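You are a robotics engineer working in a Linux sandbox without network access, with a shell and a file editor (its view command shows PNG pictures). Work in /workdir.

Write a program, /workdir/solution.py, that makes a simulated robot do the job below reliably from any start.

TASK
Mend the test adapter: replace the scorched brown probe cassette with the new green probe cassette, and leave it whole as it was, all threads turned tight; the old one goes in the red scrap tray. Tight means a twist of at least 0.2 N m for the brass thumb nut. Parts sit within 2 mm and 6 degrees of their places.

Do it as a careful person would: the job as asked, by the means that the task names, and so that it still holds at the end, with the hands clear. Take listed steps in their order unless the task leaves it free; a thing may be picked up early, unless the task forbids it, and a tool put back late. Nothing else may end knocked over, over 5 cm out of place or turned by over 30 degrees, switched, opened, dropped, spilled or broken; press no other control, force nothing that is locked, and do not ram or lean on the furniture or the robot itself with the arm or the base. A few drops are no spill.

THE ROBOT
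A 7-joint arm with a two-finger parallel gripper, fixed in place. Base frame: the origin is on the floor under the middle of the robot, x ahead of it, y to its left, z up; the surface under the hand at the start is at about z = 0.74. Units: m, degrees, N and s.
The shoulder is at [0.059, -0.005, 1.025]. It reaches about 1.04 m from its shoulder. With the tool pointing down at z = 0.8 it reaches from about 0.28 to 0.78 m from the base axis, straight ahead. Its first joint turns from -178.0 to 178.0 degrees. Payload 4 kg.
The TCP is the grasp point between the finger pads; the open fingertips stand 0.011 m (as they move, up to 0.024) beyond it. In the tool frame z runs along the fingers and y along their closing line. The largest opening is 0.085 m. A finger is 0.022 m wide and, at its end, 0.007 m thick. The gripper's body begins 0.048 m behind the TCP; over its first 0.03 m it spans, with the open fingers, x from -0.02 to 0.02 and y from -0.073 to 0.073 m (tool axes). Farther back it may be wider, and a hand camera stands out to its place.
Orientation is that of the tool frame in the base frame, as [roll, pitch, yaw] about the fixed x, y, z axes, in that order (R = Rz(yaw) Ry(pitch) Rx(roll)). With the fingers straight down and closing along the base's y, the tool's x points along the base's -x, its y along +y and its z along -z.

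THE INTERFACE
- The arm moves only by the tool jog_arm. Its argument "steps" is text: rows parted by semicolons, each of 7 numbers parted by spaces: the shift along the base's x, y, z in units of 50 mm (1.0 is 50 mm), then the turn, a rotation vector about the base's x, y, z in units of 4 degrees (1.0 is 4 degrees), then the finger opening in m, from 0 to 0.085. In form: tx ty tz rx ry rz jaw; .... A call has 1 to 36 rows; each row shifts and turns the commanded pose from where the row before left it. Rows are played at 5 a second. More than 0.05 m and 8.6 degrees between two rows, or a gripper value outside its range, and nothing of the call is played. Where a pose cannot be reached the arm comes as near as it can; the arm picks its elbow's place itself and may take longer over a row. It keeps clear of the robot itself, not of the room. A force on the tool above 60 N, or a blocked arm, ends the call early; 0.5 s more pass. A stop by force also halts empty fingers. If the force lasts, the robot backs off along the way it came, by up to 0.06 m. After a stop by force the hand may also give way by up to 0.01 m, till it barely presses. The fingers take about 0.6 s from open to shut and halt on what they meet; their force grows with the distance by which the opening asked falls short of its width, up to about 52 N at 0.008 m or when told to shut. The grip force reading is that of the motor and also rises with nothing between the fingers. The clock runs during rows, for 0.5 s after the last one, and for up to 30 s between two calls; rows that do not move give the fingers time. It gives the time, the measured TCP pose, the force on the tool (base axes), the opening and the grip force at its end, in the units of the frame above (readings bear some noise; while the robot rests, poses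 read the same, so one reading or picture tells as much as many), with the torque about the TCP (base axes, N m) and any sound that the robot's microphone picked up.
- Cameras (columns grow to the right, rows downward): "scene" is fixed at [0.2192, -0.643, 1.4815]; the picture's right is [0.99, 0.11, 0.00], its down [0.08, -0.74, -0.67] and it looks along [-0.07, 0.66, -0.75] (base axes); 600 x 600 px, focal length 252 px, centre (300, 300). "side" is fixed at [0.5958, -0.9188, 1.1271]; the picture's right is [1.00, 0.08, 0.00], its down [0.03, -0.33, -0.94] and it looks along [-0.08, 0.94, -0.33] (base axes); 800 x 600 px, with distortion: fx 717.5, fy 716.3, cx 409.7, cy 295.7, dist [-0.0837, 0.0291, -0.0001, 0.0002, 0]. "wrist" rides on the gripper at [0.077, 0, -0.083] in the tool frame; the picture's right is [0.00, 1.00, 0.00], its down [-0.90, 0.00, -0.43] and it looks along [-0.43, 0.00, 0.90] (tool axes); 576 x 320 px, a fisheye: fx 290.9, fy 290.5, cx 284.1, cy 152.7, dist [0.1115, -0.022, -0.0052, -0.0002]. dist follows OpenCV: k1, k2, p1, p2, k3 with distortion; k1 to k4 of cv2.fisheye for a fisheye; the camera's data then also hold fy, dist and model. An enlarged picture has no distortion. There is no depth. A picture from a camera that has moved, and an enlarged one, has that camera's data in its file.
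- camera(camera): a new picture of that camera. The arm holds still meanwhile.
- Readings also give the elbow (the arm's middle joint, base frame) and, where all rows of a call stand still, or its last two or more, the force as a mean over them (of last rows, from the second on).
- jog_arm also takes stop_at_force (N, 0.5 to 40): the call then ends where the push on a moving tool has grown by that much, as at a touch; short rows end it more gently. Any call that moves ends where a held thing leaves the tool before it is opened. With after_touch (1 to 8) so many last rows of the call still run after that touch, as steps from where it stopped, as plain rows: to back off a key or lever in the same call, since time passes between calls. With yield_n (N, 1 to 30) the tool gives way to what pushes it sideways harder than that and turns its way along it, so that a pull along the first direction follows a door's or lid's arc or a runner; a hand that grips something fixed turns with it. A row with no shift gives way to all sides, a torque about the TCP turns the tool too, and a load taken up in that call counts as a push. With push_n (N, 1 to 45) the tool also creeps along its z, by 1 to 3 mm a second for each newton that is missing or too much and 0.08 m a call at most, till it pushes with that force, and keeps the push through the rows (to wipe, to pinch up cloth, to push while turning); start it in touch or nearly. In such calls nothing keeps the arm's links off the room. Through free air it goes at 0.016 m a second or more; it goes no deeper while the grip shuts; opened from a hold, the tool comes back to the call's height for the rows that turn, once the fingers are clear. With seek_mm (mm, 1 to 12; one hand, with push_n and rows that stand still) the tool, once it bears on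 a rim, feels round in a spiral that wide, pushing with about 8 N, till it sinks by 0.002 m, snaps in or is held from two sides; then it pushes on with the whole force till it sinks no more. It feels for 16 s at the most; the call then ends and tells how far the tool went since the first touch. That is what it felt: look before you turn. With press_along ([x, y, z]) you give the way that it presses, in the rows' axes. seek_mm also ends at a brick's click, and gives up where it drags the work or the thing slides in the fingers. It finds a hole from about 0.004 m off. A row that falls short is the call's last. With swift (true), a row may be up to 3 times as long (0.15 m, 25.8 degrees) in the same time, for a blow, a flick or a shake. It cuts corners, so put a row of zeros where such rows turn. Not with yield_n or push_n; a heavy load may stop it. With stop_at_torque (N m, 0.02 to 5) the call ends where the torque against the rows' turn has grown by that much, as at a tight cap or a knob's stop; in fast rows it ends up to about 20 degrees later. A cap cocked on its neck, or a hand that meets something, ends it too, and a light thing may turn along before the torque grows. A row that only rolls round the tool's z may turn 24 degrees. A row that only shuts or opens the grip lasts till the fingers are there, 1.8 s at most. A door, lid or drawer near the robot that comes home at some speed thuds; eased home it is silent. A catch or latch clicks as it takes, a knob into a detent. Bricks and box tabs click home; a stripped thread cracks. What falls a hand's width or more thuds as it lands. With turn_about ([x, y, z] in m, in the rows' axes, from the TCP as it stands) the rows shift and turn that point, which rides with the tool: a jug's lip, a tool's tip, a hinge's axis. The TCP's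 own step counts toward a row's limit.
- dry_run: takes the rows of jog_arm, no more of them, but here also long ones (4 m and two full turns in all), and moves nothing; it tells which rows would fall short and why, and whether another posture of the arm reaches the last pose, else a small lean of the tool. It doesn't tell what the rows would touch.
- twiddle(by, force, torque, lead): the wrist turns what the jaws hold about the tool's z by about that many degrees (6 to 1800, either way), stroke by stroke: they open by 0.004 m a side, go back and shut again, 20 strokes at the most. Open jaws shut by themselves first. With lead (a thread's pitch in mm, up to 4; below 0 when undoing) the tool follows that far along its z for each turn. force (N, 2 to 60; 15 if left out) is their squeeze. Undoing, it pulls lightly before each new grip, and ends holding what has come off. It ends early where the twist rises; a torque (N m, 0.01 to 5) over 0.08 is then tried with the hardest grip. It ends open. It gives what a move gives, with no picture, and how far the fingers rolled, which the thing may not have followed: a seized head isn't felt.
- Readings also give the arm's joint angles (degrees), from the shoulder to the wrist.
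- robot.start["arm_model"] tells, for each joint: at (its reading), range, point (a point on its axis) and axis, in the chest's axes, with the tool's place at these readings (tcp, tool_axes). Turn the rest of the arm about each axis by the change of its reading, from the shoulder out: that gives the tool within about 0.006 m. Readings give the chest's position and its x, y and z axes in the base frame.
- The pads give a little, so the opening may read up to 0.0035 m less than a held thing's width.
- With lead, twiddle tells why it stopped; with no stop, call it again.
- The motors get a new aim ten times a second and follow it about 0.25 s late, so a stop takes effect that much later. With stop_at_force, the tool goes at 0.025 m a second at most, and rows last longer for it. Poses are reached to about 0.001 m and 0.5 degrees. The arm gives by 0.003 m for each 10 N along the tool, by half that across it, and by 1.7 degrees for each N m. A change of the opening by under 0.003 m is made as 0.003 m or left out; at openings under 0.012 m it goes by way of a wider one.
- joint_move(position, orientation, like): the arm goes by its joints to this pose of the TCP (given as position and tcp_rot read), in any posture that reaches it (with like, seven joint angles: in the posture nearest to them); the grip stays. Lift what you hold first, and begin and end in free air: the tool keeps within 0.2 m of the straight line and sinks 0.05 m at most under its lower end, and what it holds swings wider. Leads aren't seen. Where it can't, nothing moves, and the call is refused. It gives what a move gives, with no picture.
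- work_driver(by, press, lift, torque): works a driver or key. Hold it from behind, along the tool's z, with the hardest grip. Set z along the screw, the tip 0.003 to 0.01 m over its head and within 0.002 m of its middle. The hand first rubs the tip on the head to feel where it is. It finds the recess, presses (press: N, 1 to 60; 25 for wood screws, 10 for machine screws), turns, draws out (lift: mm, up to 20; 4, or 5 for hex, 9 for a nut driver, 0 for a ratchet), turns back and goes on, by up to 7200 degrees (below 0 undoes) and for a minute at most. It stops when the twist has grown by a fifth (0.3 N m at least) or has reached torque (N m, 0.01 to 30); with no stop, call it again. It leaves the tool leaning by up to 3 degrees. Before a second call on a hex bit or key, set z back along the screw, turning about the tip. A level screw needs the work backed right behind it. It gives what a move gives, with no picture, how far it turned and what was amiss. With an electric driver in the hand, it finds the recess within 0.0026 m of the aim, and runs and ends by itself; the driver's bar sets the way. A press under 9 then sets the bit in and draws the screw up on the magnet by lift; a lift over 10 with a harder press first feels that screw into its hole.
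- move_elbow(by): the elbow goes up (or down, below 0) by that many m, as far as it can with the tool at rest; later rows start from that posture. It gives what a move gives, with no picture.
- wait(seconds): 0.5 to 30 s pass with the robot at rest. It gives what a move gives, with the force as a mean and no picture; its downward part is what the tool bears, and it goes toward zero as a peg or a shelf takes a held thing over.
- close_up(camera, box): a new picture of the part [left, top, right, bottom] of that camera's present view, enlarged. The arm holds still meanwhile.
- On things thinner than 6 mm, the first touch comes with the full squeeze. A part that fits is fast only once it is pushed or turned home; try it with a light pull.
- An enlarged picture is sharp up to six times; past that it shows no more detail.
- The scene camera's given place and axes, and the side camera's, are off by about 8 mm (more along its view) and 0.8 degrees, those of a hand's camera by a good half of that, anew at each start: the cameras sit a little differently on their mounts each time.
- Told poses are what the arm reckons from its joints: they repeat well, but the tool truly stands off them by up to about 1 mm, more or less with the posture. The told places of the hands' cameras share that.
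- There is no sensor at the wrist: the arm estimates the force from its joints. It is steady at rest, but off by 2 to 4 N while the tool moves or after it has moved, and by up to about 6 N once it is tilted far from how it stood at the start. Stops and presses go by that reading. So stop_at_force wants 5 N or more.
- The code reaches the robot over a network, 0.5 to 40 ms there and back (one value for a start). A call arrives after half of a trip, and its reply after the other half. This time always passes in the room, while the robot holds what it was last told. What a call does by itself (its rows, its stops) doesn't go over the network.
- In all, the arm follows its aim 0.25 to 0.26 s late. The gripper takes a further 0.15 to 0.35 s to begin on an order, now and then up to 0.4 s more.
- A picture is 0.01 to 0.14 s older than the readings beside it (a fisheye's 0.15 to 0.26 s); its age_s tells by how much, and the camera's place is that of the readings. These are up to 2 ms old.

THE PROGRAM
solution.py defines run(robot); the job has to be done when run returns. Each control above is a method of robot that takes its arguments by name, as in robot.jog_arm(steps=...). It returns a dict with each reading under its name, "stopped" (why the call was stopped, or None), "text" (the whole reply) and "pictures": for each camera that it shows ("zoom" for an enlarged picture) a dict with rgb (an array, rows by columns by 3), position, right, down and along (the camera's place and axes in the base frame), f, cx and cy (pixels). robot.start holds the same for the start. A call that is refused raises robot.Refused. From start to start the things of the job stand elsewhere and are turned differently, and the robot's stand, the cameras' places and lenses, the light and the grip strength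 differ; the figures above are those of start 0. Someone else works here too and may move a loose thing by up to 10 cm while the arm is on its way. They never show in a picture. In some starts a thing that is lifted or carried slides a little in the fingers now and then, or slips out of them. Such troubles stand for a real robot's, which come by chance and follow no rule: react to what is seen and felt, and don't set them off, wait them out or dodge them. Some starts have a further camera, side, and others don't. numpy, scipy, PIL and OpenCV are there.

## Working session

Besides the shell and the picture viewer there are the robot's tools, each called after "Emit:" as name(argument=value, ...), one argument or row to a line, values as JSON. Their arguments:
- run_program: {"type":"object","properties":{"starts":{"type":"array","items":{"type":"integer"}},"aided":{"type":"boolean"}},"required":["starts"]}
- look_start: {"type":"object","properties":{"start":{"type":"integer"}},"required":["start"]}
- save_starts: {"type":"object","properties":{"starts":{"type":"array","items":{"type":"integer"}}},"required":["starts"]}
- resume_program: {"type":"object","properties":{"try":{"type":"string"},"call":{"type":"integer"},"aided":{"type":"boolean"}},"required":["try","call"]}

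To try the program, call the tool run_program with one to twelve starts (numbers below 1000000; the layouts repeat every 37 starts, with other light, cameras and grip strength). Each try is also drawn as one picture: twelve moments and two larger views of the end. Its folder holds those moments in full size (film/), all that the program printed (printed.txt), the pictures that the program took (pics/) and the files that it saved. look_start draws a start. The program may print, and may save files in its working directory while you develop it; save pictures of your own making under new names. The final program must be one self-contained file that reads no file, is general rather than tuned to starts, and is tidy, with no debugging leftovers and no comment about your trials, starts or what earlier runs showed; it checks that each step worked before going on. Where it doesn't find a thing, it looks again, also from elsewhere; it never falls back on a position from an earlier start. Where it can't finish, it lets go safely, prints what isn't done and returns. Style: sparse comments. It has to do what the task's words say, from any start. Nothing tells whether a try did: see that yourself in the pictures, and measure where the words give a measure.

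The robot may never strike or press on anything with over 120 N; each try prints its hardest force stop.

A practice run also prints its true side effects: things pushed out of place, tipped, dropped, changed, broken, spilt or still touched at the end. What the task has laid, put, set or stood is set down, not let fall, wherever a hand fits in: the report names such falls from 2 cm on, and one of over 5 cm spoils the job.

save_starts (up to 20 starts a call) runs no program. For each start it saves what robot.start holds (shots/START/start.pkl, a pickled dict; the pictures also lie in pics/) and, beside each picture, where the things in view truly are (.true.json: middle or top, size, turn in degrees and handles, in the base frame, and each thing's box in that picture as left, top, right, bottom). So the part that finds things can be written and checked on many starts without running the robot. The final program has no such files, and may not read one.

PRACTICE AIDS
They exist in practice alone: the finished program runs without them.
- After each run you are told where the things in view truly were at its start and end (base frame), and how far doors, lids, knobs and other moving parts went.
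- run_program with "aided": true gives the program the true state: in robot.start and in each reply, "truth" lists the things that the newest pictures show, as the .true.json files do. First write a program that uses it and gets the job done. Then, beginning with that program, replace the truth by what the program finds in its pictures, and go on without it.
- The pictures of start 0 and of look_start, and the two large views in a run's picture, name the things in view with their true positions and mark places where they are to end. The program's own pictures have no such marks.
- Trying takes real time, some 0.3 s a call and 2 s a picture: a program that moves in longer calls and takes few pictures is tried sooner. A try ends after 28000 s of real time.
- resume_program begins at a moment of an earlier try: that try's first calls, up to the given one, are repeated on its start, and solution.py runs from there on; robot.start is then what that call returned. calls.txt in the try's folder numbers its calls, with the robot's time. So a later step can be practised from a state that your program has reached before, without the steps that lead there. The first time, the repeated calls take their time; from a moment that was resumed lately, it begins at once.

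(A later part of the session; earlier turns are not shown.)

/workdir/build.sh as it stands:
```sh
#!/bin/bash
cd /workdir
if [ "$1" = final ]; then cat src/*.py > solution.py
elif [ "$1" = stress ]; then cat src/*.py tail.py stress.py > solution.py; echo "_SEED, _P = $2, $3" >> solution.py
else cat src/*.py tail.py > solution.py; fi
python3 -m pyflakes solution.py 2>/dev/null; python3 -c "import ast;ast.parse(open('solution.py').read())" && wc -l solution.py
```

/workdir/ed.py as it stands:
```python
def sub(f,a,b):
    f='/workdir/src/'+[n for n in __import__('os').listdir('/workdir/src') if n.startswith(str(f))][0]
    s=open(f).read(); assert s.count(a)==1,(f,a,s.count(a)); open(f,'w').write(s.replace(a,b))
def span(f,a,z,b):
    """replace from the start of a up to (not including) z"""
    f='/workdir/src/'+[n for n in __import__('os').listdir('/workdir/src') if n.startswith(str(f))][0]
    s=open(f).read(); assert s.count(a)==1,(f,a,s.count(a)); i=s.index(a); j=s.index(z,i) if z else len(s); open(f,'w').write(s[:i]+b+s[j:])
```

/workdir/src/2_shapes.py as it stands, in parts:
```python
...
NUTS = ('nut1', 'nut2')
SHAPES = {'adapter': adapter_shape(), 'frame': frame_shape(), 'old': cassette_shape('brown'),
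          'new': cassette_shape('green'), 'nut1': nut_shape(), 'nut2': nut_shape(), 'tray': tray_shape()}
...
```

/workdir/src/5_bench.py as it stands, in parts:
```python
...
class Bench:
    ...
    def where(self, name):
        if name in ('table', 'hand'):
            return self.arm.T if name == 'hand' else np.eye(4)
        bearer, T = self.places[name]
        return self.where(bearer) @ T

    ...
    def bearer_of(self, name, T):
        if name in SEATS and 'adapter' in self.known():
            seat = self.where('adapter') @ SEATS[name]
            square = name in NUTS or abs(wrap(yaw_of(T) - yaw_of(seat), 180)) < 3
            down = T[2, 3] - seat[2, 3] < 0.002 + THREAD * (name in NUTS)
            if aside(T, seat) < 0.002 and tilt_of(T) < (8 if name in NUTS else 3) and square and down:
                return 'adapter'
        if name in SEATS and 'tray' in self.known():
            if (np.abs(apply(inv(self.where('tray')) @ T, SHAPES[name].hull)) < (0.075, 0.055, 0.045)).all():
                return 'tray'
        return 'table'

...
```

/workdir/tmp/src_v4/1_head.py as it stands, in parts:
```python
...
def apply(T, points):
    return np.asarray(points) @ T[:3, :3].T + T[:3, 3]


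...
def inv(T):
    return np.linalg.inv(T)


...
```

View /workdir/tmp/a.png

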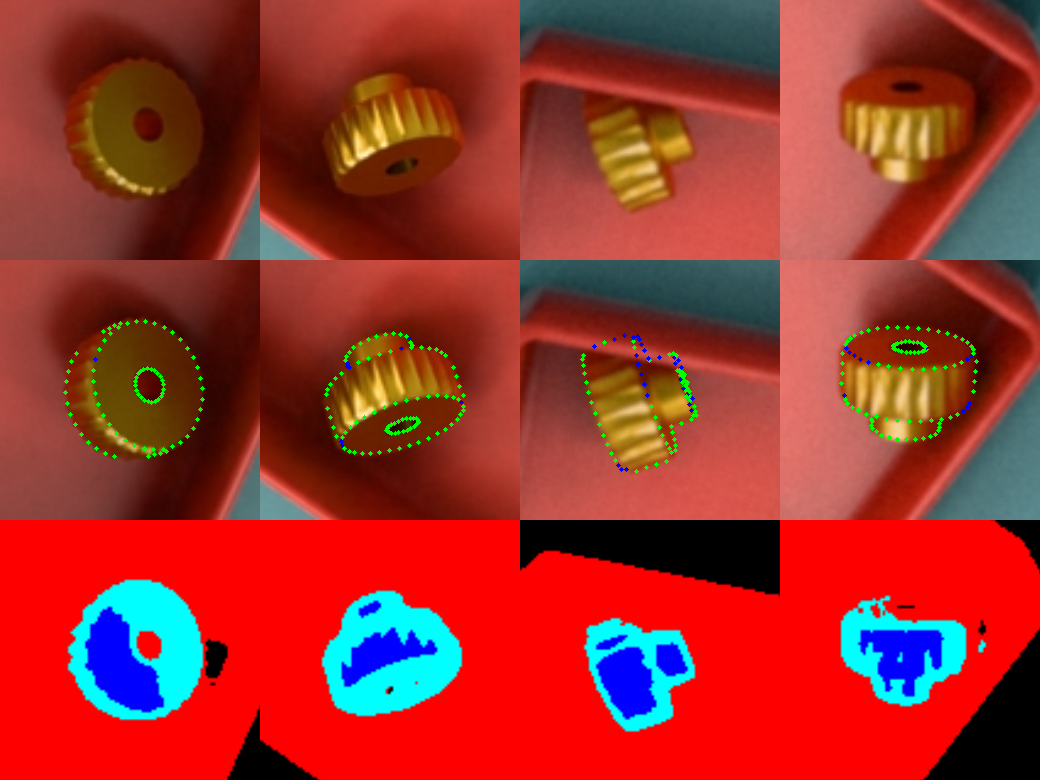

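```bash
cd /workdir && python3 - <<'E'
from ed import *
sub(5, """            if (np.abs(apply(inv(self.where('tray')) @ T, SHAPES[name].hull)) < (0.075, 0.055, 0.045)).all():
                return 'tray'
""", """            points = SHAPES[name].middle if name in NUTS else SHAPES[name].hull
            if (np.abs(apply(inv(self.where('tray')) @ T, points)) < (0.075, 0.055, 0.045)).all():
                return 'tray'
""")
E
./build.sh; cat stress.py
```

```text
1747 solution.py


# ======== development: let things fall on purpose ========
_take = Job.take
_rng = [None]
_dropped = Counter()
def _take2(self, name):
    _take(self, name)
    arm, bench = self.arm, self.bench
    if _rng[0] is None: _rng[0] = np.random.default_rng([_SEED, int(abs(arm.T[0, 3]) * 1e4)])
    rng = _rng[0]
    key = (name, self.seated('new'))
    if _dropped[key] or rng.random() > _P: return
    _dropped[key] += 1
    for _ in range(200):
        about = bench.where('adapter')[:3, 3] if rng.random() < 0.6 else bench.where('tray')[:3, 3] if rng.random() < 0.3 else arm.T[:3, 3]
        p = about + rng.uniform(-0.13, 0.13, 3)
        r, az = arm.bearing(p)
        c = arm.polar(arm.aim)
        lean = rng.uniform(-1, 1, 2) * rng.choice([0, 0, 15, 35])
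        T = arm.aloft(arm.posed(r, az, TABLE, np.clip(c[3] + rng.uniform(-60, 60), -130, 130), *lean))
        if arm.reaches(T) and ndimage.distance_transform_edt(bench.top)[bench.cell(p)] > 13: break
    else: return
    arm.travel(T)
    _log('DROP', name, _f(T), _f(lean))
    arm.jaw = OPEN
    arm.go(shifted(arm.aim, 0.015 * heading(rng.uniform(0, 360))), 0.006)
    bench.lose(name)
    raise Trouble('let fall on purpose')
Job.take = _take2
TRIES = 12
```

Emit:
run_program(
  starts=[111,112,113,125,134,135,136,140,141,142,143,144],
  aided=true,
)

```text
start 111: the program ran to its end; ended at 1326 s after 346 calls; force stops 0; side effects: none; picture: runs/021_start111/film.png
truly, at the start (base frame, m): grey test adapter middle [0.509, -0.082, 0.778], turned -70.0 degrees; green probe cassette middle [0.44, 0.126, 0.755], turned 58.0 degrees; blue clamping frame middle [0.51, -0.082, 0.799], turned -70.0 degrees; brass thumb nut middle [0.487, -0.02, 0.812], turned -70.0 degrees; brass thumb nut middle [0.533, -0.144, 0.812], turned -70.0 degrees; scorched brown probe cassette middle [0.51, -0.082, 0.789], turned -70.0 degrees; red scrap tray top [0.575, -0.34, 0.744], turned -90.0 degrees; red scrap tray middle [0.575, -0.34, 0.755], turned -90.0 degrees
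truly, at the end (base frame, m): grey test adapter middle [0.509, -0.082, 0.778], turned -70.0 degrees; green probe cassette middle [0.51, -0.082, 0.789], turned -70.0 degrees; blue clamping frame middle [0.51, -0.082, 0.799], turned -70.0 degrees; brass thumb nut middle [0.487, -0.02, 0.812], turned 120.0 degrees; brass thumb nut middle [0.533, -0.144, 0.812], turned 114.0 degrees; scorched brown probe cassette middle [0.575, -0.341, 0.759], turned -90.0 degrees; red scrap tray top [0.575, -0.34, 0.744], turned -90.0 degrees; leaflet middle [0.838, -0.167, 0.873], turned -71.0 degrees
Done.
real 622 s, 65 views

start 112: the program ran to its end; ended at 1377 s after 364 calls; force stops 0; side effects: none; picture: runs/021_start112/film.png
truly, at the start (base frame, m): grey test adapter middle [0.625, -0.017, 0.778], turned -135.0 degrees; green probe cassette middle [0.519, 0.207, 0.755], turned -62.0 degrees; blue clamping frame middle [0.626, -0.017, 0.799], turned -135.0 degrees; brass thumb nut middle [0.673, 0.029, 0.812], turned -135.0 degrees; brass thumb nut middle [0.579, -0.064, 0.812], turned -135.0 degrees; scorched brown probe cassette middle [0.626, -0.017, 0.789], turned -135.0 degrees; red scrap tray top [0.575, -0.29, 0.744], turned -90.0 degrees; red scrap tray middle [0.575, -0.29, 0.755], turned -90.0 degrees
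truly, at the end (base frame, m): grey test adapter middle [0.625, -0.017, 0.778], turned -135.0 degrees; green probe cassette middle [0.626, -0.018, 0.789], turned 45.0 degrees; blue clamping frame middle [0.626, -0.018, 0.799], turned -135.0 degrees; brass thumb nut middle [0.673, 0.029, 0.812], turned 15.0 degrees; brass thumb nut middle [0.579, -0.064, 0.812], turned 39.0 degrees; scorched brown probe cassette middle [0.576, -0.291, 0.759], turned 90.0 degrees; red scrap tray top [0.575, -0.29, 0.744], turned -90.0 degrees; red scrap tray middle [0.575, -0.29, 0.755], turned -90.0 degrees
Trouble: stopped in row 6: the held thing left the tool; the commanded pose is now the measured one.
Done.
real 681 s, 71 views

start 113: the program ran to its end; ended at 1437 s after 406 calls; force stops 0; side effects: none; picture: runs/021_start113/film.png
truly, at the start (base frame, m): grey test adapter middle [0.518, 0.471, 0.778], turned -84.0 degrees; green probe cassette middle [0.42, 0.64, 0.755], turned 172.0 degrees; blue clamping frame middle [0.519, 0.471, 0.799], turned -84.0 degrees; brass thumb nut middle [0.512, 0.536, 0.812], turned -84.0 degrees; brass thumb nut middle [0.525, 0.405, 0.812], turned -84.0 degrees; scorched brown probe cassette middle [0.519, 0.471, 0.789], turned -84.0 degrees; red scrap tray top [0.753, 0.343, 0.744], turned -45.0 degrees
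truly, at the end (base frame, m): grey test adapter middle [0.51, 0.464, 0.778], turned -85.0 degrees; green probe cassette middle [0.511, 0.463, 0.789], turned -85.0 degrees; blue clamping frame middle [0.511, 0.464, 0.799], turned -85.0 degrees; brass thumb nut middle [0.505, 0.529, 0.812], turned -162.0 degrees; brass thumb nut middle [0.516, 0.398, 0.812], turned -100.0 degrees; scorched brown probe cassette middle [0.751, 0.343, 0.759], turned 135.0 degrees; red scrap tray top [0.753, 0.343, 0.744], turned -45.0 degrees
Done.
real 660 s, 68 views

start 125: the program ran to its end; ended at 1412 s after 376 calls; force stops 0; side effects: none; picture: runs/021_start125/film.png
truly, at the start (base frame, m): grey test adapter middle [0.563, 0.48, 0.778], turned -40.0 degrees; green probe cassette middle [0.435, 0.323, 0.755], turned -146.0 degrees; blue clamping frame middle [0.564, 0.48, 0.799], turned -40.0 degrees; brass thumb nut middle [0.513, 0.523, 0.812], turned -40.0 degrees; brass thumb nut middle [0.614, 0.438, 0.812], turned -40.0 degrees; scorched brown probe cassette middle [0.564, 0.48, 0.789], turned -40.0 degrees; red scrap tray top [0.682, 0.202, 0.744], turned -45.0 degrees
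truly, at the end (base frame, m): grey test adapter middle [0.554, 0.471, 0.778], turned -40.0 degrees; green probe cassette middle [0.555, 0.472, 0.789], turned -40.0 degrees; blue clamping frame middle [0.555, 0.472, 0.799], turned -40.0 degrees; brass thumb nut middle [0.504, 0.514, 0.812], turned -95.0 degrees; brass thumb nut middle [0.605, 0.429, 0.812], turned -98.0 degrees; scorched brown probe cassette middle [0.682, 0.202, 0.759], turned -45.0 degrees; red scrap tray top [0.682, 0.202, 0.744], turned -45.0 degrees; red scrap tray middle [0.682, 0.202, 0.755], turned -45.0 degrees
Trouble: the green cassette is not between the fingers.
Done.
real 694 s, 74 views

start 134: the program ran to its end; ended at 1568 s after 480 calls; force stops 0; side effects: none; picture: runs/021_start134/film.png
truly, at the start (base frame, m): grey test adapter middle [0.563, 0.33, 0.778], turned -10.0 degrees; green probe cassette middle [0.6, 0.622, 0.755], turned 19.0 degrees; blue clamping frame middle [0.563, 0.331, 0.799], turned -10.0 degrees; brass thumb nut middle [0.498, 0.342, 0.812], turned -10.0 degrees; brass thumb nut middle [0.628, 0.32, 0.812], turned -10.0 degrees; scorched brown probe cassette middle [0.563, 0.331, 0.789], turned -10.0 degrees; red scrap tray top [0.753, 0.202, 0.744], turned -45.0 degrees; red scrap tray middle [0.753, 0.202, 0.755], turned -45.0 degrees
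truly, at the end (base frame, m): grey test adapter middle [0.563, 0.33, 0.778], turned -10.0 degrees; green probe cassette middle [0.563, 0.331, 0.789], turned -9.0 degrees; blue clamping frame middle [0.564, 0.331, 0.799], turned -9.0 degrees; brass thumb nut middle [0.498, 0.342, 0.812], turned 165.0 degrees; brass thumb nut middle [0.628, 0.32, 0.812], turned -165.0 degrees; scorched brown probe cassette middle [0.744, 0.212, 0.759], turned -45.0 degrees; red scrap tray top [0.753, 0.202, 0.744], turned -45.0 degrees
Trouble: stopped in row 11: the held thing left the tool; the commanded pose is now the measured one.
Trouble: stopped in row 6: the held thing left the tool; the commanded pose is now the measured one.
Trouble: the thumb nut does not go into its seat.
Trouble: stopped in row 12: the held thing left the tool; the commanded pose is now the measured one.
Done.
real 786 s, 98 views

start 135: the program ran to its end; ended at 1499 s after 428 calls; force stops 0; side effects: none; picture: runs/021_start135/film.png
truly, at the start (base frame, m): grey test adapter middle [0.552, 0.445, 0.778], turned 10.0 degrees; green probe cassette middle [0.439, 0.567, 0.755], turned 59.0 degrees; blue clamping frame middle [0.552, 0.446, 0.799], turned 10.0 degrees; brass thumb nut middle [0.487, 0.434, 0.812], turned 10.0 degrees; brass thumb nut middle [0.617, 0.458, 0.812], turned 10.0 degrees; scorched brown probe cassette middle [0.552, 0.446, 0.789], turned 10.0 degrees; red scrap tray top [0.788, 0.308, 0.744], turned -45.0 degrees
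truly, at the end (base frame, m): grey test adapter middle [0.546, 0.442, 0.778], turned 10.0 degrees; green probe cassette middle [0.546, 0.443, 0.789], turned 10.0 degrees; blue clamping frame middle [0.546, 0.443, 0.799], turned 10.0 degrees; brass thumb nut middle [0.481, 0.431, 0.812], turned -58.0 degrees; brass thumb nut middle [0.611, 0.455, 0.812], turned -67.0 degrees; scorched brown probe cassette middle [0.777, 0.319, 0.759], turned -44.0 degrees; red scrap tray top [0.788, 0.308, 0.744], turned -45.0 degrees
Done.
real 700 s, 71 views

start 136: the program ran to its end; ended at 1345 s after 348 calls; force stops 0; side effects: none; picture: runs/021_start136/film.png
truly, at the start (base frame, m): grey test adapter middle [0.405, 0.32, 0.778], turned -83.0 degrees; green probe cassette middle [0.348, 0.664, 0.755], turned 156.0 degrees; blue clamping frame middle [0.406, 0.321, 0.799], turned -83.0 degrees; brass thumb nut middle [0.399, 0.386, 0.812], turned -83.0 degrees; brass thumb nut middle [0.414, 0.255, 0.812], turned -83.0 degrees; scorched brown probe cassette middle [0.406, 0.321, 0.789], turned -83.0 degrees; red scrap tray top [0.647, 0.237, 0.744], turned -45.0 degrees
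truly, at the end (base frame, m): grey test adapter middle [0.406, 0.32, 0.778], turned -84.0 degrees; green probe cassette middle [0.407, 0.321, 0.789], turned 96.0 degrees; blue clamping frame middle [0.406, 0.321, 0.799], turned -84.0 degrees; brass thumb nut middle [0.399, 0.386, 0.812], turned 99.0 degrees; brass thumb nut middle [0.414, 0.255, 0.812], turned 124.0 degrees; scorched brown probe cassette middle [0.647, 0.237, 0.759], turned 135.0 degrees; red scrap tray top [0.647, 0.237, 0.744], turned -45.0 degrees; red scrap tray middle [0.647, 0.237, 0.755], turned -45.0 degrees
Done.
real 615 s, 66 views

start 140: the program ran to its end; ended at 1435 s after 414 calls; force stops 0; side effects: none; picture: runs/021_start140/film.png
truly, at the start (base frame, m): grey test adapter middle [0.464, 0.434, 0.778], turned -53.0 degrees; green probe cassette middle [0.466, 0.65, 0.755], turned -48.0 degrees; blue clamping frame middle [0.465, 0.435, 0.799], turned -53.0 degrees; brass thumb nut middle [0.425, 0.488, 0.812], turned -53.0 degrees; brass thumb nut middle [0.504, 0.382, 0.812], turned -53.0 degrees; scorched brown probe cassette middle [0.465, 0.435, 0.789], turned -53.0 degrees; red scrap tray top [0.647, 0.308, 0.744], turned -45.0 degrees
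truly, at the end (base frame, m): grey test adapter middle [0.464, 0.434, 0.778], turned -53.0 degrees; green probe cassette middle [0.465, 0.435, 0.789], turned -53.0 degrees; blue clamping frame middle [0.465, 0.435, 0.799], turned -53.0 degrees; brass thumb nut middle [0.425, 0.488, 0.812], turned 112.0 degrees; brass thumb nut middle [0.505, 0.382, 0.812], turned 111.0 degrees; scorched brown probe cassette middle [0.648, 0.308, 0.759], turned 135.0 degrees; red scrap tray top [0.647, 0.308, 0.744], turned -45.0 degrees; red scrap tray middle [0.647, 0.308, 0.755], turned -45.0 degrees
Trouble: stopped in row 5: the held thing left the tool; the commanded pose is now the measured one.
Trouble: the clamping frame is not between the fingers.
Trouble: stopped in row 5: the held thing left the tool; the commanded pose is now the measured one.
Done.
real 735 s, 84 views

start 141: the program ran to its end; ended at 1343 s after 348 calls; force stops 0; side effects: none; picture: runs/021_start141/film.png
truly, at the start (base frame, m): grey test adapter middle [0.426, -0.058, 0.778], turned -100.0 degrees; green probe cassette middle [0.602, 0.079, 0.755], turned 124.0 degrees; blue clamping frame middle [0.427, -0.058, 0.799], turned -100.0 degrees; brass thumb nut middle [0.438, 0.007, 0.812], turned -100.0 degrees; brass thumb nut middle [0.415, -0.123, 0.812], turned -100.0 degrees; scorched brown probe cassette middle [0.427, -0.058, 0.789], turned -100.0 degrees; red scrap tray top [0.575, -0.24, 0.744], turned -90.0 degrees; leaflet middle [0.778, -0.018, 0.873], turned -90.0 degrees
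truly, at the end (base frame, m): grey test adapter middle [0.426, -0.058, 0.778], turned -100.0 degrees; green probe cassette middle [0.427, -0.058, 0.789], turned -100.0 degrees; blue clamping frame middle [0.427, -0.059, 0.799], turned -100.0 degrees; brass thumb nut middle [0.438, 0.007, 0.812], turned 130.0 degrees; brass thumb nut middle [0.415, -0.123, 0.812], turned 145.0 degrees; scorched brown probe cassette middle [0.576, -0.241, 0.759], turned 90.0 degrees; red scrap tray top [0.575, -0.24, 0.744], turned -90.0 degrees; leaflet middle [0.778, -0.018, 0.873], turned -90.0 degrees; red scrap tray middle [0.575, -0.24, 0.755], turned -90.0 degrees
Done.
real 613 s, 65 views

start 142: the program ran to its end; ended at 1400 s after 383 calls; force stops 0; side effects: none; picture: runs/021_start142/film.png
truly, at the start (base frame, m): grey test adapter middle [0.518, -0.035, 0.778], turned -107.0 degrees; green probe cassette middle [0.565, 0.144, 0.755], turned -71.0 degrees; blue clamping frame middle [0.518, -0.035, 0.799], turned -107.0 degrees; brass thumb nut middle [0.537, 0.028, 0.812], turned -107.0 degrees; brass thumb nut middle [0.5, -0.099, 0.812], turned -107.0 degrees; scorched brown probe cassette middle [0.518, -0.035, 0.789], turned -107.0 degrees; red scrap tray top [0.575, -0.29, 0.744], turned -90.0 degrees
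truly, at the end (base frame, m): grey test adapter middle [0.518, -0.035, 0.778], turned -107.0 degrees; green probe cassette middle [0.518, -0.035, 0.789], turned 73.0 degrees; blue clamping frame middle [0.519, -0.035, 0.799], turned -107.0 degrees; brass thumb nut middle [0.537, 0.028, 0.812], turned 99.0 degrees; brass thumb nut middle [0.5, -0.099, 0.812], turned 119.0 degrees; scorched brown probe cassette middle [0.575, -0.291, 0.759], turned 90.0 degrees; red scrap tray top [0.575, -0.29, 0.744], turned -90.0 degrees; red scrap tray middle [0.575, -0.29, 0.755], turned -90.0 degrees
Trouble: stopped in row 16: the held thing left the tool; the commanded pose is now the measured one.
Done.
real 701 s, 72 views

start 143: the program ran to its end; ended at 1376 s after 374 calls; force stops 0; side effects: none; picture: runs/021_start143/film.png
truly, at the start (base frame, m): grey test adapter middle [0.561, 0.49, 0.778], turned -4.0 degrees; green probe cassette middle [0.397, 0.596, 0.755], turned -100.0 degrees; blue clamping frame middle [0.561, 0.49, 0.799], turned -4.0 degrees; brass thumb nut middle [0.495, 0.495, 0.812], turned -4.0 degrees; brass thumb nut middle [0.627, 0.486, 0.812], turned -4.0 degrees; scorched brown probe cassette middle [0.561, 0.49, 0.789], turned -4.0 degrees; red scrap tray top [0.682, 0.272, 0.744], turned -45.0 degrees
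truly, at the end (base frame, m): grey test adapter middle [0.557, 0.485, 0.778], turned -2.0 degrees; green probe cassette middle [0.557, 0.486, 0.789], turned 178.0 degrees; blue clamping frame middle [0.557, 0.487, 0.799], turned -1.0 degrees; brass thumb nut middle [0.491, 0.488, 0.812], turned -19.0 degrees; brass thumb nut middle [0.623, 0.484, 0.812], turned -75.0 degrees; scorched brown probe cassette middle [0.683, 0.273, 0.759], turned -45.0 degrees; red scrap tray top [0.682, 0.272, 0.744], turned -45.0 degrees; red scrap tray middle [0.682, 0.272, 0.755], turned -45.0 degrees
Done.
real 657 s, 71 views

start 144: the program ran to its end; ended at 1629 s after 518 calls; force stops 0; side effects: none; picture: runs/021_start144/film.png
truly, at the start (base frame, m): grey test adapter middle [0.545, 0.058, 0.778], turned -43.0 degrees; green probe cassette middle [0.476, 0.279, 0.755], turned -98.0 degrees; blue clamping frame middle [0.545, 0.059, 0.799], turned -43.0 degrees; brass thumb nut middle [0.497, 0.104, 0.812], turned -43.0 degrees; brass thumb nut middle [0.593, 0.013, 0.812], turned -43.0 degrees; scorched brown probe cassette middle [0.545, 0.059, 0.789], turned -43.0 degrees; red scrap tray top [0.575, -0.19, 0.744], turned -90.0 degrees
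truly, at the end (base frame, m): grey test adapter middle [0.545, 0.058, 0.778], turned -43.0 degrees; green probe cassette middle [0.545, 0.058, 0.789], turned 137.0 degrees; blue clamping frame middle [0.545, 0.059, 0.799], turned -44.0 degrees; brass thumb nut middle [0.497, 0.104, 0.812], turned 168.0 degrees; brass thumb nut middle [0.593, 0.013, 0.812], turned 143.0 degrees; scorched brown probe cassette middle [0.576, -0.19, 0.759], turned -90.0 degrees; red scrap tray top [0.575, -0.19, 0.744], turned -90.0 degrees; red scrap tray middle [0.575, -0.19, 0.755], turned -90.0 degrees; leaflet middle [0.838, -0.036, 0.873], turned -107.0 degrees
Trouble: stopped in row 7: the held thing left the tool; the commanded pose is now the measured one.
Trouble: the clamping frame is stuck.
Trouble: the clamping frame is stuck.
Trouble: the clamping frame is stuck.
Trouble: the clamping frame is stuck.
Trouble: the clamping frame is stuck.
Trouble: the clamping frame is stuck.
Done.
real 812 s, 103 views
```

```bash
cd /workdir && python3 ev.py 144 | cut -c1-200; python3 ev.py 134 | cut -c1-200
```

```text
39 > take_off nut1
92 > park nut1
109 > release nut1 <0.6101 0.2100 0.7400 y-159.1 t0.0> table
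117 > take_off nut2
170 > park nut2
189 > release nut2 <0.6701 0.1400 0.7400 y-167.1 t0.0> table
196 > take_off frame
222 > park frame
245 > release frame <0.4201 0.4800 0.7400 y-126.9 t0.0> table
252 > scrap
309 > release old <0.5754 -0.1899 0.7440 y90.0 t0.0> tray
318 > put_on new
366 > release new <0.5455 0.0592 0.7740 y136.7 t0.0> adapter
375 > put_on frame
423 ! seat Trouble('stopped in row 7: the held thing left the tool; the commanded po
451 rec frame True [v42 v43] blue score 0.93 <0.5432 0.0566 0.8055 y140.2 t8.8> TRUTH [([0.543, 0.055, 0.811], -40.0, 9)]
452 > put_on frame
478 ! take Trouble('the clamping frame is stuck')
503 rec frame True [v48 v49] blue score 0.89 <0.5434 0.0572 0.8049 y139.4 t8.8> TRUTH [([0.544, 0.056, 0.81], -41.0, 9)]
504 > put_on frame
527 ! take Trouble('the clamping frame is stuck')
554 rec frame True [v54 v55] blue score 0.88 <0.5439 0.0570 0.8047 y139.4 t8.4> TRUTH [([0.544, 0.056, 0.81], -41.0, 9)]
555 > put_on frame
578 ! take Trouble('the clamping frame is stuck')
605 rec frame True [v60 v61] blue score 0.86 <0.5442 0.0578 0.8049 y138.5 t8.7> TRUTH [([0.544, 0.057, 0.81], -42.0, 9)]
606 > put_on frame
630 ! take Trouble('the clamping frame is stuck')
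657 rec frame True [v66 v67] blue score 0.89 <0.5450 0.0582 0.8049 y138.0 t8.5> TRUTH [([0.545, 0.057, 0.81], -42.0, 9)]
658 > put_on frame
685 ! take Trouble('the clamping frame is stuck')
711 rec frame True [v72 v73] blue score 0.92 <0.5448 0.0588 0.8052 y137.6 t8.7> TRUTH [([0.545, 0.057, 0.81], -43.0, 9)]
712 > put_on frame
740 ! take Trouble('the clamping frame is stuck')
765 rec frame True [v78 v79] blue score 0.93 <0.5453 0.0601 0.7932 y136.5 t0.5> TRUTH [([0.545, 0.059, 0.799], -44.0, 0)]
766 > put_on nut1
814 > release nut1 <0.4977 0.1052 0.8100 y136.4 t0.0> adapter
821 > tighten nut1
881 > put_on nut2
933 > release nut2 <0.5930 0.0141 0.8100 y136.6 t0.0> adapter
940 > tighten nut2
1006 > check
40 > take_off nut1
90 > park nut1
108 > release nut1 <0.3701 0.3599 0.7400 y-130.7 t0.0> table
115 > take_off nut2
165 > park nut2
182 > release nut2 <0.5701 0.1699 0.7400 y-161.6 t0.0> table
190 > take_off frame
218 > park frame
236 > release frame <0.3401 0.5299 0.7400 y-117.8 t0.0> table
243 > scrap
300 > release old <0.7435 0.2134 0.7440 y134.7 t0.0> tray
309 > put_on new
341 ! choose NoWay('no way to reach it')
343 > park new
366 > release new <0.1901 0.5799 0.7400 y77.4 t0.0> table
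374 > put_on new
434 > release new <0.5632 0.3322 0.7740 y169.9 t0.0> adapter
442 > put_on frame
460 ! lift Trouble('stopped in row 11: the held thing left the tool; the commanded p
487 rec frame True [v45 v46] blue score 0.93 <0.3406 0.5323 0.7402 y62.3 t0.3> TRUTH [([0.34, 0.531, 0.745], 63.0, 0)]
488 > put_on frame
509 ! lift Trouble('stopped in row 6: the held thing left the tool; the commanded po
538 rec frame True [v51 v52] blue score 0.94 <0.3397 0.5339 0.7406 y63.2 t0.6> TRUTH [([0.339, 0.533, 0.745], 64.0, 0)]
539 > put_on frame
585 > release frame <0.5635 0.3322 0.7940 y169.9 t0.0> adapter
594 > put_on nut1
643 > release nut1 <0.4982 0.3430 0.8100 y170.1 t0.0> adapter
650 > tighten nut1
708 > put_on nut2
794 ! seat Trouble('the thumb nut does not go into its seat')
798 > park nut2
818 > release nut2 <0.5801 0.1699 0.7400 y168.1 t0.0> table
826 > put_on nut2
845 ! lift Trouble('stopped in row 12: the held thing left the tool; the commanded p
871 rec nut2 True [v83 v84] brass score 0.89 <0.5806 0.1711 0.7404 y-0.1 t0.1> TRUTH [([0.498, 0.342, 0.812], 165.0, 0), ([0.58, 0.17, 0.748], -85.0, 0)]
872 > put_on nut2
923 > release nut2 <0.6283 0.3213 0.8100 y169.8 t0.0> adapter
930 > tighten nut2
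989 > check
```

```bash
cd /workdir && sed -n 405,426p runs/021_start144/log.txt | cut -c1-210; echo ...; sed -n 453,480p runs/021_start144/log.txt | cut -c1-210;  echo ...; sed -n 728,742p runs/021_start144/log.txt | cut -c1-210; python3 ld.py 021_start144 3 0.6 42 43 45
```

```text
  > seat frame
    < choose [[0 <0.5454 0.0591 0.8171 y-43.2 t-0.1> <0.0000 0.0000 0.0540 y0.0 t0.0>] [3 <0.5457 0.0591 0.8171 y136.8 t-0.1> <0.0000 0.0000 0.0540 y180.0 t0.0>]] . = [<0.5454 0.0591 0.8171 y-43.2 t-0.1> <0.000
    . jog_arm 9 t 740.4 [0.3124, 0.3348, 0.8601] [180.0, 0.0, 53.3] F [0.7, 0.2, -1.4] w 0.054 J3 -14.9 J7 -9.2  
        TRUTH frame [([0.312, 0.335, 0.842], 53.0, 0)]
    . jog_arm 15 t 743.9 [0.4765, 0.05, 0.86] [180.0, -0.1, -43.1] F [0.7, 0.6, -1.2] w 0.054 J3 12.4 J7 -41.8  
        TRUTH frame [([0.476, 0.05, 0.842], -43.0, 0)]
    . jog_arm 5 t 745.4 [0.5447, 0.0583, 0.8599] [-179.9, -0.1, -43.0] F [-0.9, 0.9, -1.9] w 0.054 J3 12.2 J7 -42.0  
        TRUTH frame [([0.544, 0.059, 0.842], -43.0, 0)]
    . jog_arm 3 t 746.5 [0.5452, 0.0593, 0.8603] [-179.9, -0.1, -43.0] F [-1.0, 1.0, -2.0] w 0.054 J3 12.2 J7 -42.1  
        TRUTH frame [([0.545, 0.06, 0.842], -43.0, 0)]
    . jog_arm 3 t 747.6 [0.5449, 0.0593, 0.8592] [180.0, -0.1, -43.0] F [-0.8, 0.7, -2.1] w 0.054 J3 12.2 J7 -42.1  
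        TRUTH frame [([0.545, 0.06, 0.841], -43.0, 0)]
    . close_up v39
      fit [v39] blue n 105 score 0.97 <0.5448 0.0604 0.8356 y136.9 t0.0> d [-0.2, 1.1, -0.5] (0.5s)
    < feel v39 = 0.001195 (0.5s)
    fit [v39] grey n 5 score 0.91 <0.5455 0.0592 0.7400 y136.7 t0.0> d [-0.0, 0.1, -0.0] (0.3s)
    . jog_arm 7 8 t 749.8 [0.5448, 0.0582, 0.8423] [180.0, -0.1, -43.2] F [0.3, 0.3, 0.1] w 0.0433 J3 11.9 J7 -41.8 stopped in row 7: the held thing left the tool 
        TRUTH new [([0.544, 0.058, 0.791], 137.0, 3)]
        TRUTH frame [([0.542, 0.054, 0.811], -39.0, 9)]
  ! seat Trouble('stopped in row 7: the held thing left the tool; the commanded pose is now the measured one')
! put_on Trouble('stopped in row 7: the held thing left the tool; the commanded pose is now the measured one')
> free_hand
...
> put_on frame
  > take frame
    > approach frame
      < choose . . = [<0.5443 0.0542 0.8282 y140.0 t-5.7> 0.076 [<0.0000 0.0000 0.0050 y180.0 t-0.0> 0.054 0.003 0.003]] (2.5s)
      . jog_arm 12 t 781.5 [0.5451, 0.0522, 0.8604] [177.5, -5.1, 139.8] F [0.0, 0.3, -0.1] w 0.0762 J3 -32.9 J7 119.6  
      . close_up v44
      fit [v44] blue n 5 score 0.90 <0.5437 0.0567 0.8052 y140.1 t8.6> d [0.5, 0.1, -0.3] (0.9s)
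      . jog_arm 3 t 783.1 [0.5451, 0.0522, 0.8607] [177.5, -5.1, 139.7] F [0.0, 0.3, 0.0] w 0.0762 J3 -32.9 J7 119.6  
      . jog_arm 4 8 t 784.4 [0.5459, 0.0522, 0.853] [177.5, -5.1, 139.7] F [-0.5, -0.3, -0.1] w 0.0762 J3 -32.6 J7 119.3  
      . jog_arm 8 8 t 786.5 [0.5451, 0.0546, 0.8287] [177.5, -5.1, 139.7] F [1.0, 0.9, -0.1] w 0.0762 J3 -31.6 J7 118.3  
      . jog_arm 3 t 787.6 [0.545, 0.0546, 0.8277] [177.5, -5.1, 139.7] F [0.0, 1.2, 0.1] w 0.0762 J3 -31.5 J7 118.3  
    > shut_on frame
      . close_up v45
      fit [v45] blue n 5 score 0.91 <0.5437 0.0569 0.8052 y140.1 t8.7> d [0.0, 0.2, -0.1] (0.7s)
      . jog_arm 3 t 789.8 [0.5446, 0.0545, 0.8279] [177.6, -5.1, 139.7] F [0.1, 1.3, 0.3] w 0.0544 J3 -31.5 J7 118.2  
          TRUTH frame [([0.544, 0.056, 0.811], -41.0, 9)]
    > lift frame <0.5437 0.0569 0.8052 y140.1 t8.7>
      . jog_arm 12 8 t 791.0 [0.5444, 0.0541, 0.8284] [177.6, -4.9, 139.9] F [-0.6, 0.5, 0.0] w 0.0544 J3 -30.2 J7 119.3 stopped in row 3: TOUCH 
      . jog_arm 12 8 t 792.2 [0.5444, 0.0544, 0.8292] [177.8, -4.8, 139.7] F [-1.1, -0.5, -1.7] w 0.054 J3 -30.1 J7 119.0 stopped in row 4: TOUCH 
          TRUTH frame [([0.544, 0.056, 0.812], -41.0, 10)]
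      . jog_arm 11 8 t 793.4 [0.5445, 0.0545, 0.8294] [177.7, -4.7, 139.6] F [-0.4, -0.4, -3.1] w 0.054 J3 -30.1 J7 118.8 stopped in row 3: TOUCH 
      . jog_arm 3 8 t 794.5 [0.5446, 0.0548, 0.829] [177.8, -4.4, 139.3] F [-1.7, -1.1, 0.0] w 0.054 J3 -29.9 J7 118.3  
          TRUTH frame [([0.544, 0.056, 0.812], -41.0, 9)]
      . jog_arm 3 t 796.2 [0.5448, 0.0547, 0.8286] [177.4, -5.1, 139.9] F [0.4, -0.3, 0.1] w 0.0744 J3 -30.4 J7 119.4  
          TRUTH frame [([0.544, 0.056, 0.81], -41.0, 9)]
    < lift = False (2.6s)
  ! take Trouble('the clamping frame is stuck')
! put_on Trouble('the clamping frame is stuck')
...
      fit [v75] blue n 5 score 0.90 <0.5448 0.0590 0.8051 y137.6 t8.6> d [-0.0, 0.3, 0.1] (0.1s)
      . jog_arm 3 t 1026.1 [0.5439, 0.0586, 0.8295] [-178.3, -5.2, -42.9] F [0.5, 0.7, -0.2] w 0.054 J3 25.2 J7 -34.1  
          TRUTH frame [([0.546, 0.058, 0.81], -43.0, 8)]
    > lift frame <0.5448 0.0590 0.8051 y137.6 t8.6>
      . jog_arm 12 8 t 1027.3 [0.5434, 0.0582, 0.8317] [-178.3, -5.2, -42.8] F [-0.9, -0.5, -1.8] w 0.054 J3 25.3 J7 -34.1 stopped in row 4: TOUCH 
          TRUTH frame [([0.545, 0.058, 0.812], -43.0, 9)]
      . jog_arm 11 8 t 1028.5 [0.5434, 0.0581, 0.8321] [-178.4, -5.1, -42.7] F [-0.6, 0.3, -3.5] w 0.054 J3 25.2 J7 -34.0 stopped in row 3: TOUCH 
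          TRUTH frame [([0.545, 0.057, 0.812], -43.0, 9)]
      . jog_arm 3 8 t 1029.6 [0.5435, 0.0585, 0.8315] [-178.3, -5.5, -43.0] F [-2.0, -0.2, 0.7] w 0.054 J3 25.5 J7 -34.6  
          TRUTH frame [([0.545, 0.058, 0.812], -43.0, 9)]
      . jog_arm 3 t 1031.2 [0.5444, 0.0586, 0.8297] [-178.5, -5.0, -43.0] F [-0.2, 0.3, -0.2] w 0.0744 J3 25.2 J7 -34.3  
          TRUTH frame [([0.545, 0.059, 0.799], -44.0, 0)]
    < lift = False (1.9s)
  ! take Trouble('the clamping frame is stuck')
! put_on Trouble('the clamping frame is stuck')
```

View /workdir/tmp/a.png

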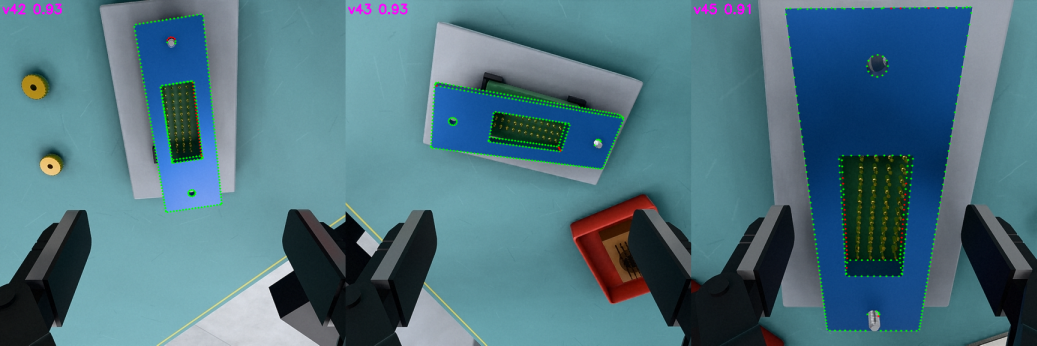

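```bash
cd /workdir && sed -n 712,794p runs/021_start134/log.txt | grep -v "J7 [-0-9.]*  $" | cut -c1-170 | sed 's/J3.*J7 [-0-9.]*//' | head -70
```

```text
      < choose . . = [<0.5719 0.1716 0.7671 y18.4 t-0.0> 0.047 [<0.0000 0.0000 0.0110 y180.0 t-0.0> 0.025 0.008 0.009]] (1.1s)
      . close_up v69
      fit [v69] brass n 5 score 0.93 <0.5720 0.1714 0.7400 y-161.7 t0.0> d [0.1, -0.1, -0.0] (0.1s)
    > shut_on nut2
      . close_up v70
      fit [v70] brass n 5 score 0.96 <0.5721 0.1713 0.7400 y-161.4 t0.0> d [0.1, -0.1, -0.0] (0.1s)
          TRUTH nut [([0.498, 0.342, 0.812], 165.0, 0), ([0.572, 0.172, 0.748], -54.0, 0)]
    > lift nut2 <0.5721 0.1713 0.7400 y-161.4 t0.0>
          TRUTH nut [([0.498, 0.342, 0.812], 165.0, 0), ([0.572, 0.172, 0.776], -54.0, 0)]
          TRUTH nut [([0.498, 0.342, 0.812], 165.0, 0), ([0.572, 0.172, 0.801], -54.0, 0)]
          TRUTH nut [([0.498, 0.342, 0.812], 165.0, 0), ([0.572, 0.172, 0.842], -56.0, 2)]
      . close_up v71
        fit [v71] brass n 105 score 1.00 <0.5714 0.1722 0.8336 y-161.8 t0.3> d [-1.0, 0.5, -1.9] (0.0s)
      < feel v71 = 0.002207 (0.0s)
    < lift = True (4.1s)
  > seat nut2
    < choose [[0 <0.6288 0.3191 0.8395 y-10.0 t-0.2> <-0.0660 0.0000 0.0700 y0.0 t0.0>] [0 <0.6291 0.3193 0.8395 y5.0 t-0.2> <-0.0660 0.0000 0.0700 y15.0 t0.0>] [0 <0.629
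        TRUTH nut [([0.498, 0.342, 0.812], 165.0, 0), ([0.628, 0.321, 0.844], -40.0, 1)]
    . close_up v72
      fit [v72] brass n 105 score 1.00 <0.6275 0.3210 0.8350 y-145.2 t0.1> d [0.0, 0.3, -0.2] (0.0s)
    < feel v72 = 0.0003497 (0.0s)
    fit [v72] grey n 5 score 0.95 <0.5629 0.3323 0.7400 y170.0 t0.0> d [-0.1, 0.7, -0.0] (0.1s)
        TRUTH nut [([0.498, 0.342, 0.812], 165.0, 0), ([0.628, 0.32, 0.828], -40.0, 1)]
    . close_up v73
      fit [v73] brass n 105 score 1.00 <0.6278 0.3207 0.8188 y-145.2 t0.2> d [0.0, -0.1, -0.1] (0.0s)
    < feel v73 = 0.0001313 (0.0s)
    fit [v73] grey n 5 score 0.92 <0.5630 0.3324 0.7400 y170.0 t0.0> d [0.1, 0.1, -0.0] (0.1s)
        TRUTH nut [([0.498, 0.342, 0.812], 165.0, 0), ([0.629, 0.321, 0.828], -40.0, 1)]
    > lower <0.6294 0.3206 0.8398 y35.0 t-0.2>
      . jog_arm 12 7 t 1189.5 [0.6289, 0.3208, 0.8429] [-179.8, 0.1, 34.8] F [-1.5, -0.4, 0.7] w 0.0245  stopped in row 7: TOUCH 
          TRUTH nut [([0.498, 0.342, 0.812], 165.0, 0), ([0.628, 0.321, 0.822], -40.0, 1)]
      . jog_arm 9 7 t 1190.9 [0.6288, 0.3207, 0.8426] [-179.8, 0.1, 34.8] F [-1.6, -0.2, 0.4] w 0.0245  stopped in row 5: TOUCH 
    < lower = 0.002808 (1.6s)
        TRUTH nut [([0.498, 0.342, 0.812], 165.0, 0), ([0.629, 0.321, 0.828], -40.0, 1)]
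    . close_up v74
      fit [v74] brass n 105 score 1.00 <0.6278 0.3213 0.8191 y-145.2 t0.2> d [-0.2, -0.3, 0.3] (0.0s)
    < feel v74 = 0.0004164 (0.0s)
    fit [v74] grey n 5 score 0.90 <0.5627 0.3324 0.7400 y170.0 t0.0> d [-0.3, -0.0, -0.0] (0.1s)
    > lower <0.6292 0.3208 0.8395 y35.0 t-0.2>
      . jog_arm 12 7 t 1195.7 [0.6292, 0.321, 0.8431] [-179.8, 0.1, 34.8] F [-1.0, -1.5, -0.5] w 0.0245  stopped in row 8: TOUCH 
          TRUTH nut [([0.498, 0.342, 0.812], 165.0, 0), ([0.629, 0.321, 0.822], -40.0, 1)]
      . jog_arm 9 7 t 1197.1 [0.629, 0.3209, 0.843] [-179.8, 0.1, 34.8] F [-0.8, -1.5, -0.3] w 0.0245  stopped in row 4: TOUCH 
          TRUTH nut [([0.498, 0.342, 0.812], 165.0, 0), ([0.628, 0.321, 0.822], -40.0, 1)]
    < lower = 0.003463 (1.7s)
        TRUTH nut [([0.498, 0.342, 0.812], 165.0, 0), ([0.629, 0.322, 0.827], -40.0, 1)]
    . close_up v75
      fit [v75] brass n 105 score 1.00 <0.6280 0.3220 0.8186 y-145.2 t0.2> d [0.4, 0.2, 0.0] (0.0s)
    < feel v75 = 0.0004319 (0.0s)
    fit [v75] grey n 5 score 0.88 <0.5630 0.3322 0.7400 y170.1 t0.0> d [0.3, -0.2, -0.0] (0.0s)
        TRUTH nut [([0.498, 0.342, 0.812], 165.0, 0), ([0.628, 0.321, 0.827], -40.0, 1)]
    > lower <0.6291 0.3205 0.8395 y35.1 t-0.3>
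      . jog_arm 12 7 t 1201.8 [0.6288, 0.3208, 0.8427] [-179.8, 0.1, 34.8] F [0.4, -1.8, -0.6] w 0.0239  stopped in row 7: TOUCH 
          TRUTH nut [([0.498, 0.342, 0.812], 165.0, 0), ([0.628, 0.321, 0.822], -40.0, 1)]
      . jog_arm 9 7 t 1203.3 [0.6287, 0.3207, 0.8426] [-179.8, 0.1, 34.8] F [0.7, -1.7, -0.5] w 0.0239  stopped in row 5: TOUCH 
    < lower = 0.003077 (1.7s)
        TRUTH nut [([0.498, 0.342, 0.812], 165.0, 0), ([0.629, 0.321, 0.828], -40.0, 1)]
    . close_up v76
      fit [v76] brass n 105 score 1.00 <0.6282 0.3213 0.8190 y-145.2 t0.2> d [-0.2, 0.1, -0.2] (0.0s)
    < feel v76 = 0.0003206 (0.0s)
    fit [v76] grey n 5 score 0.87 <0.5632 0.3324 0.7400 y170.0 t0.0> d [0.2, 0.2, -0.0] (0.1s)
    > lower <0.6295 0.3206 0.8397 y35.0 t-0.3>
      . jog_arm 12 7 t 1208.0 [0.6293, 0.3209, 0.8431] [-179.8, 0.1, 34.8] F [-1.0, -0.5, -0.1] w 0.0239  stopped in row 7: TOUCH 
          TRUTH nut [([0.498, 0.342, 0.812], 165.0, 0), ([0.628, 0.321, 0.822], -40.0, 1)]
      . jog_arm 9 7 t 1209.5 [0.6291, 0.3208, 0.8429] [-179.8, 0.1, 34.8] F [-0.6, -0.3, 0.1] w 0.0239  stopped in row 5: TOUCH 
    < lower = 0.00317 (1.7s)
```

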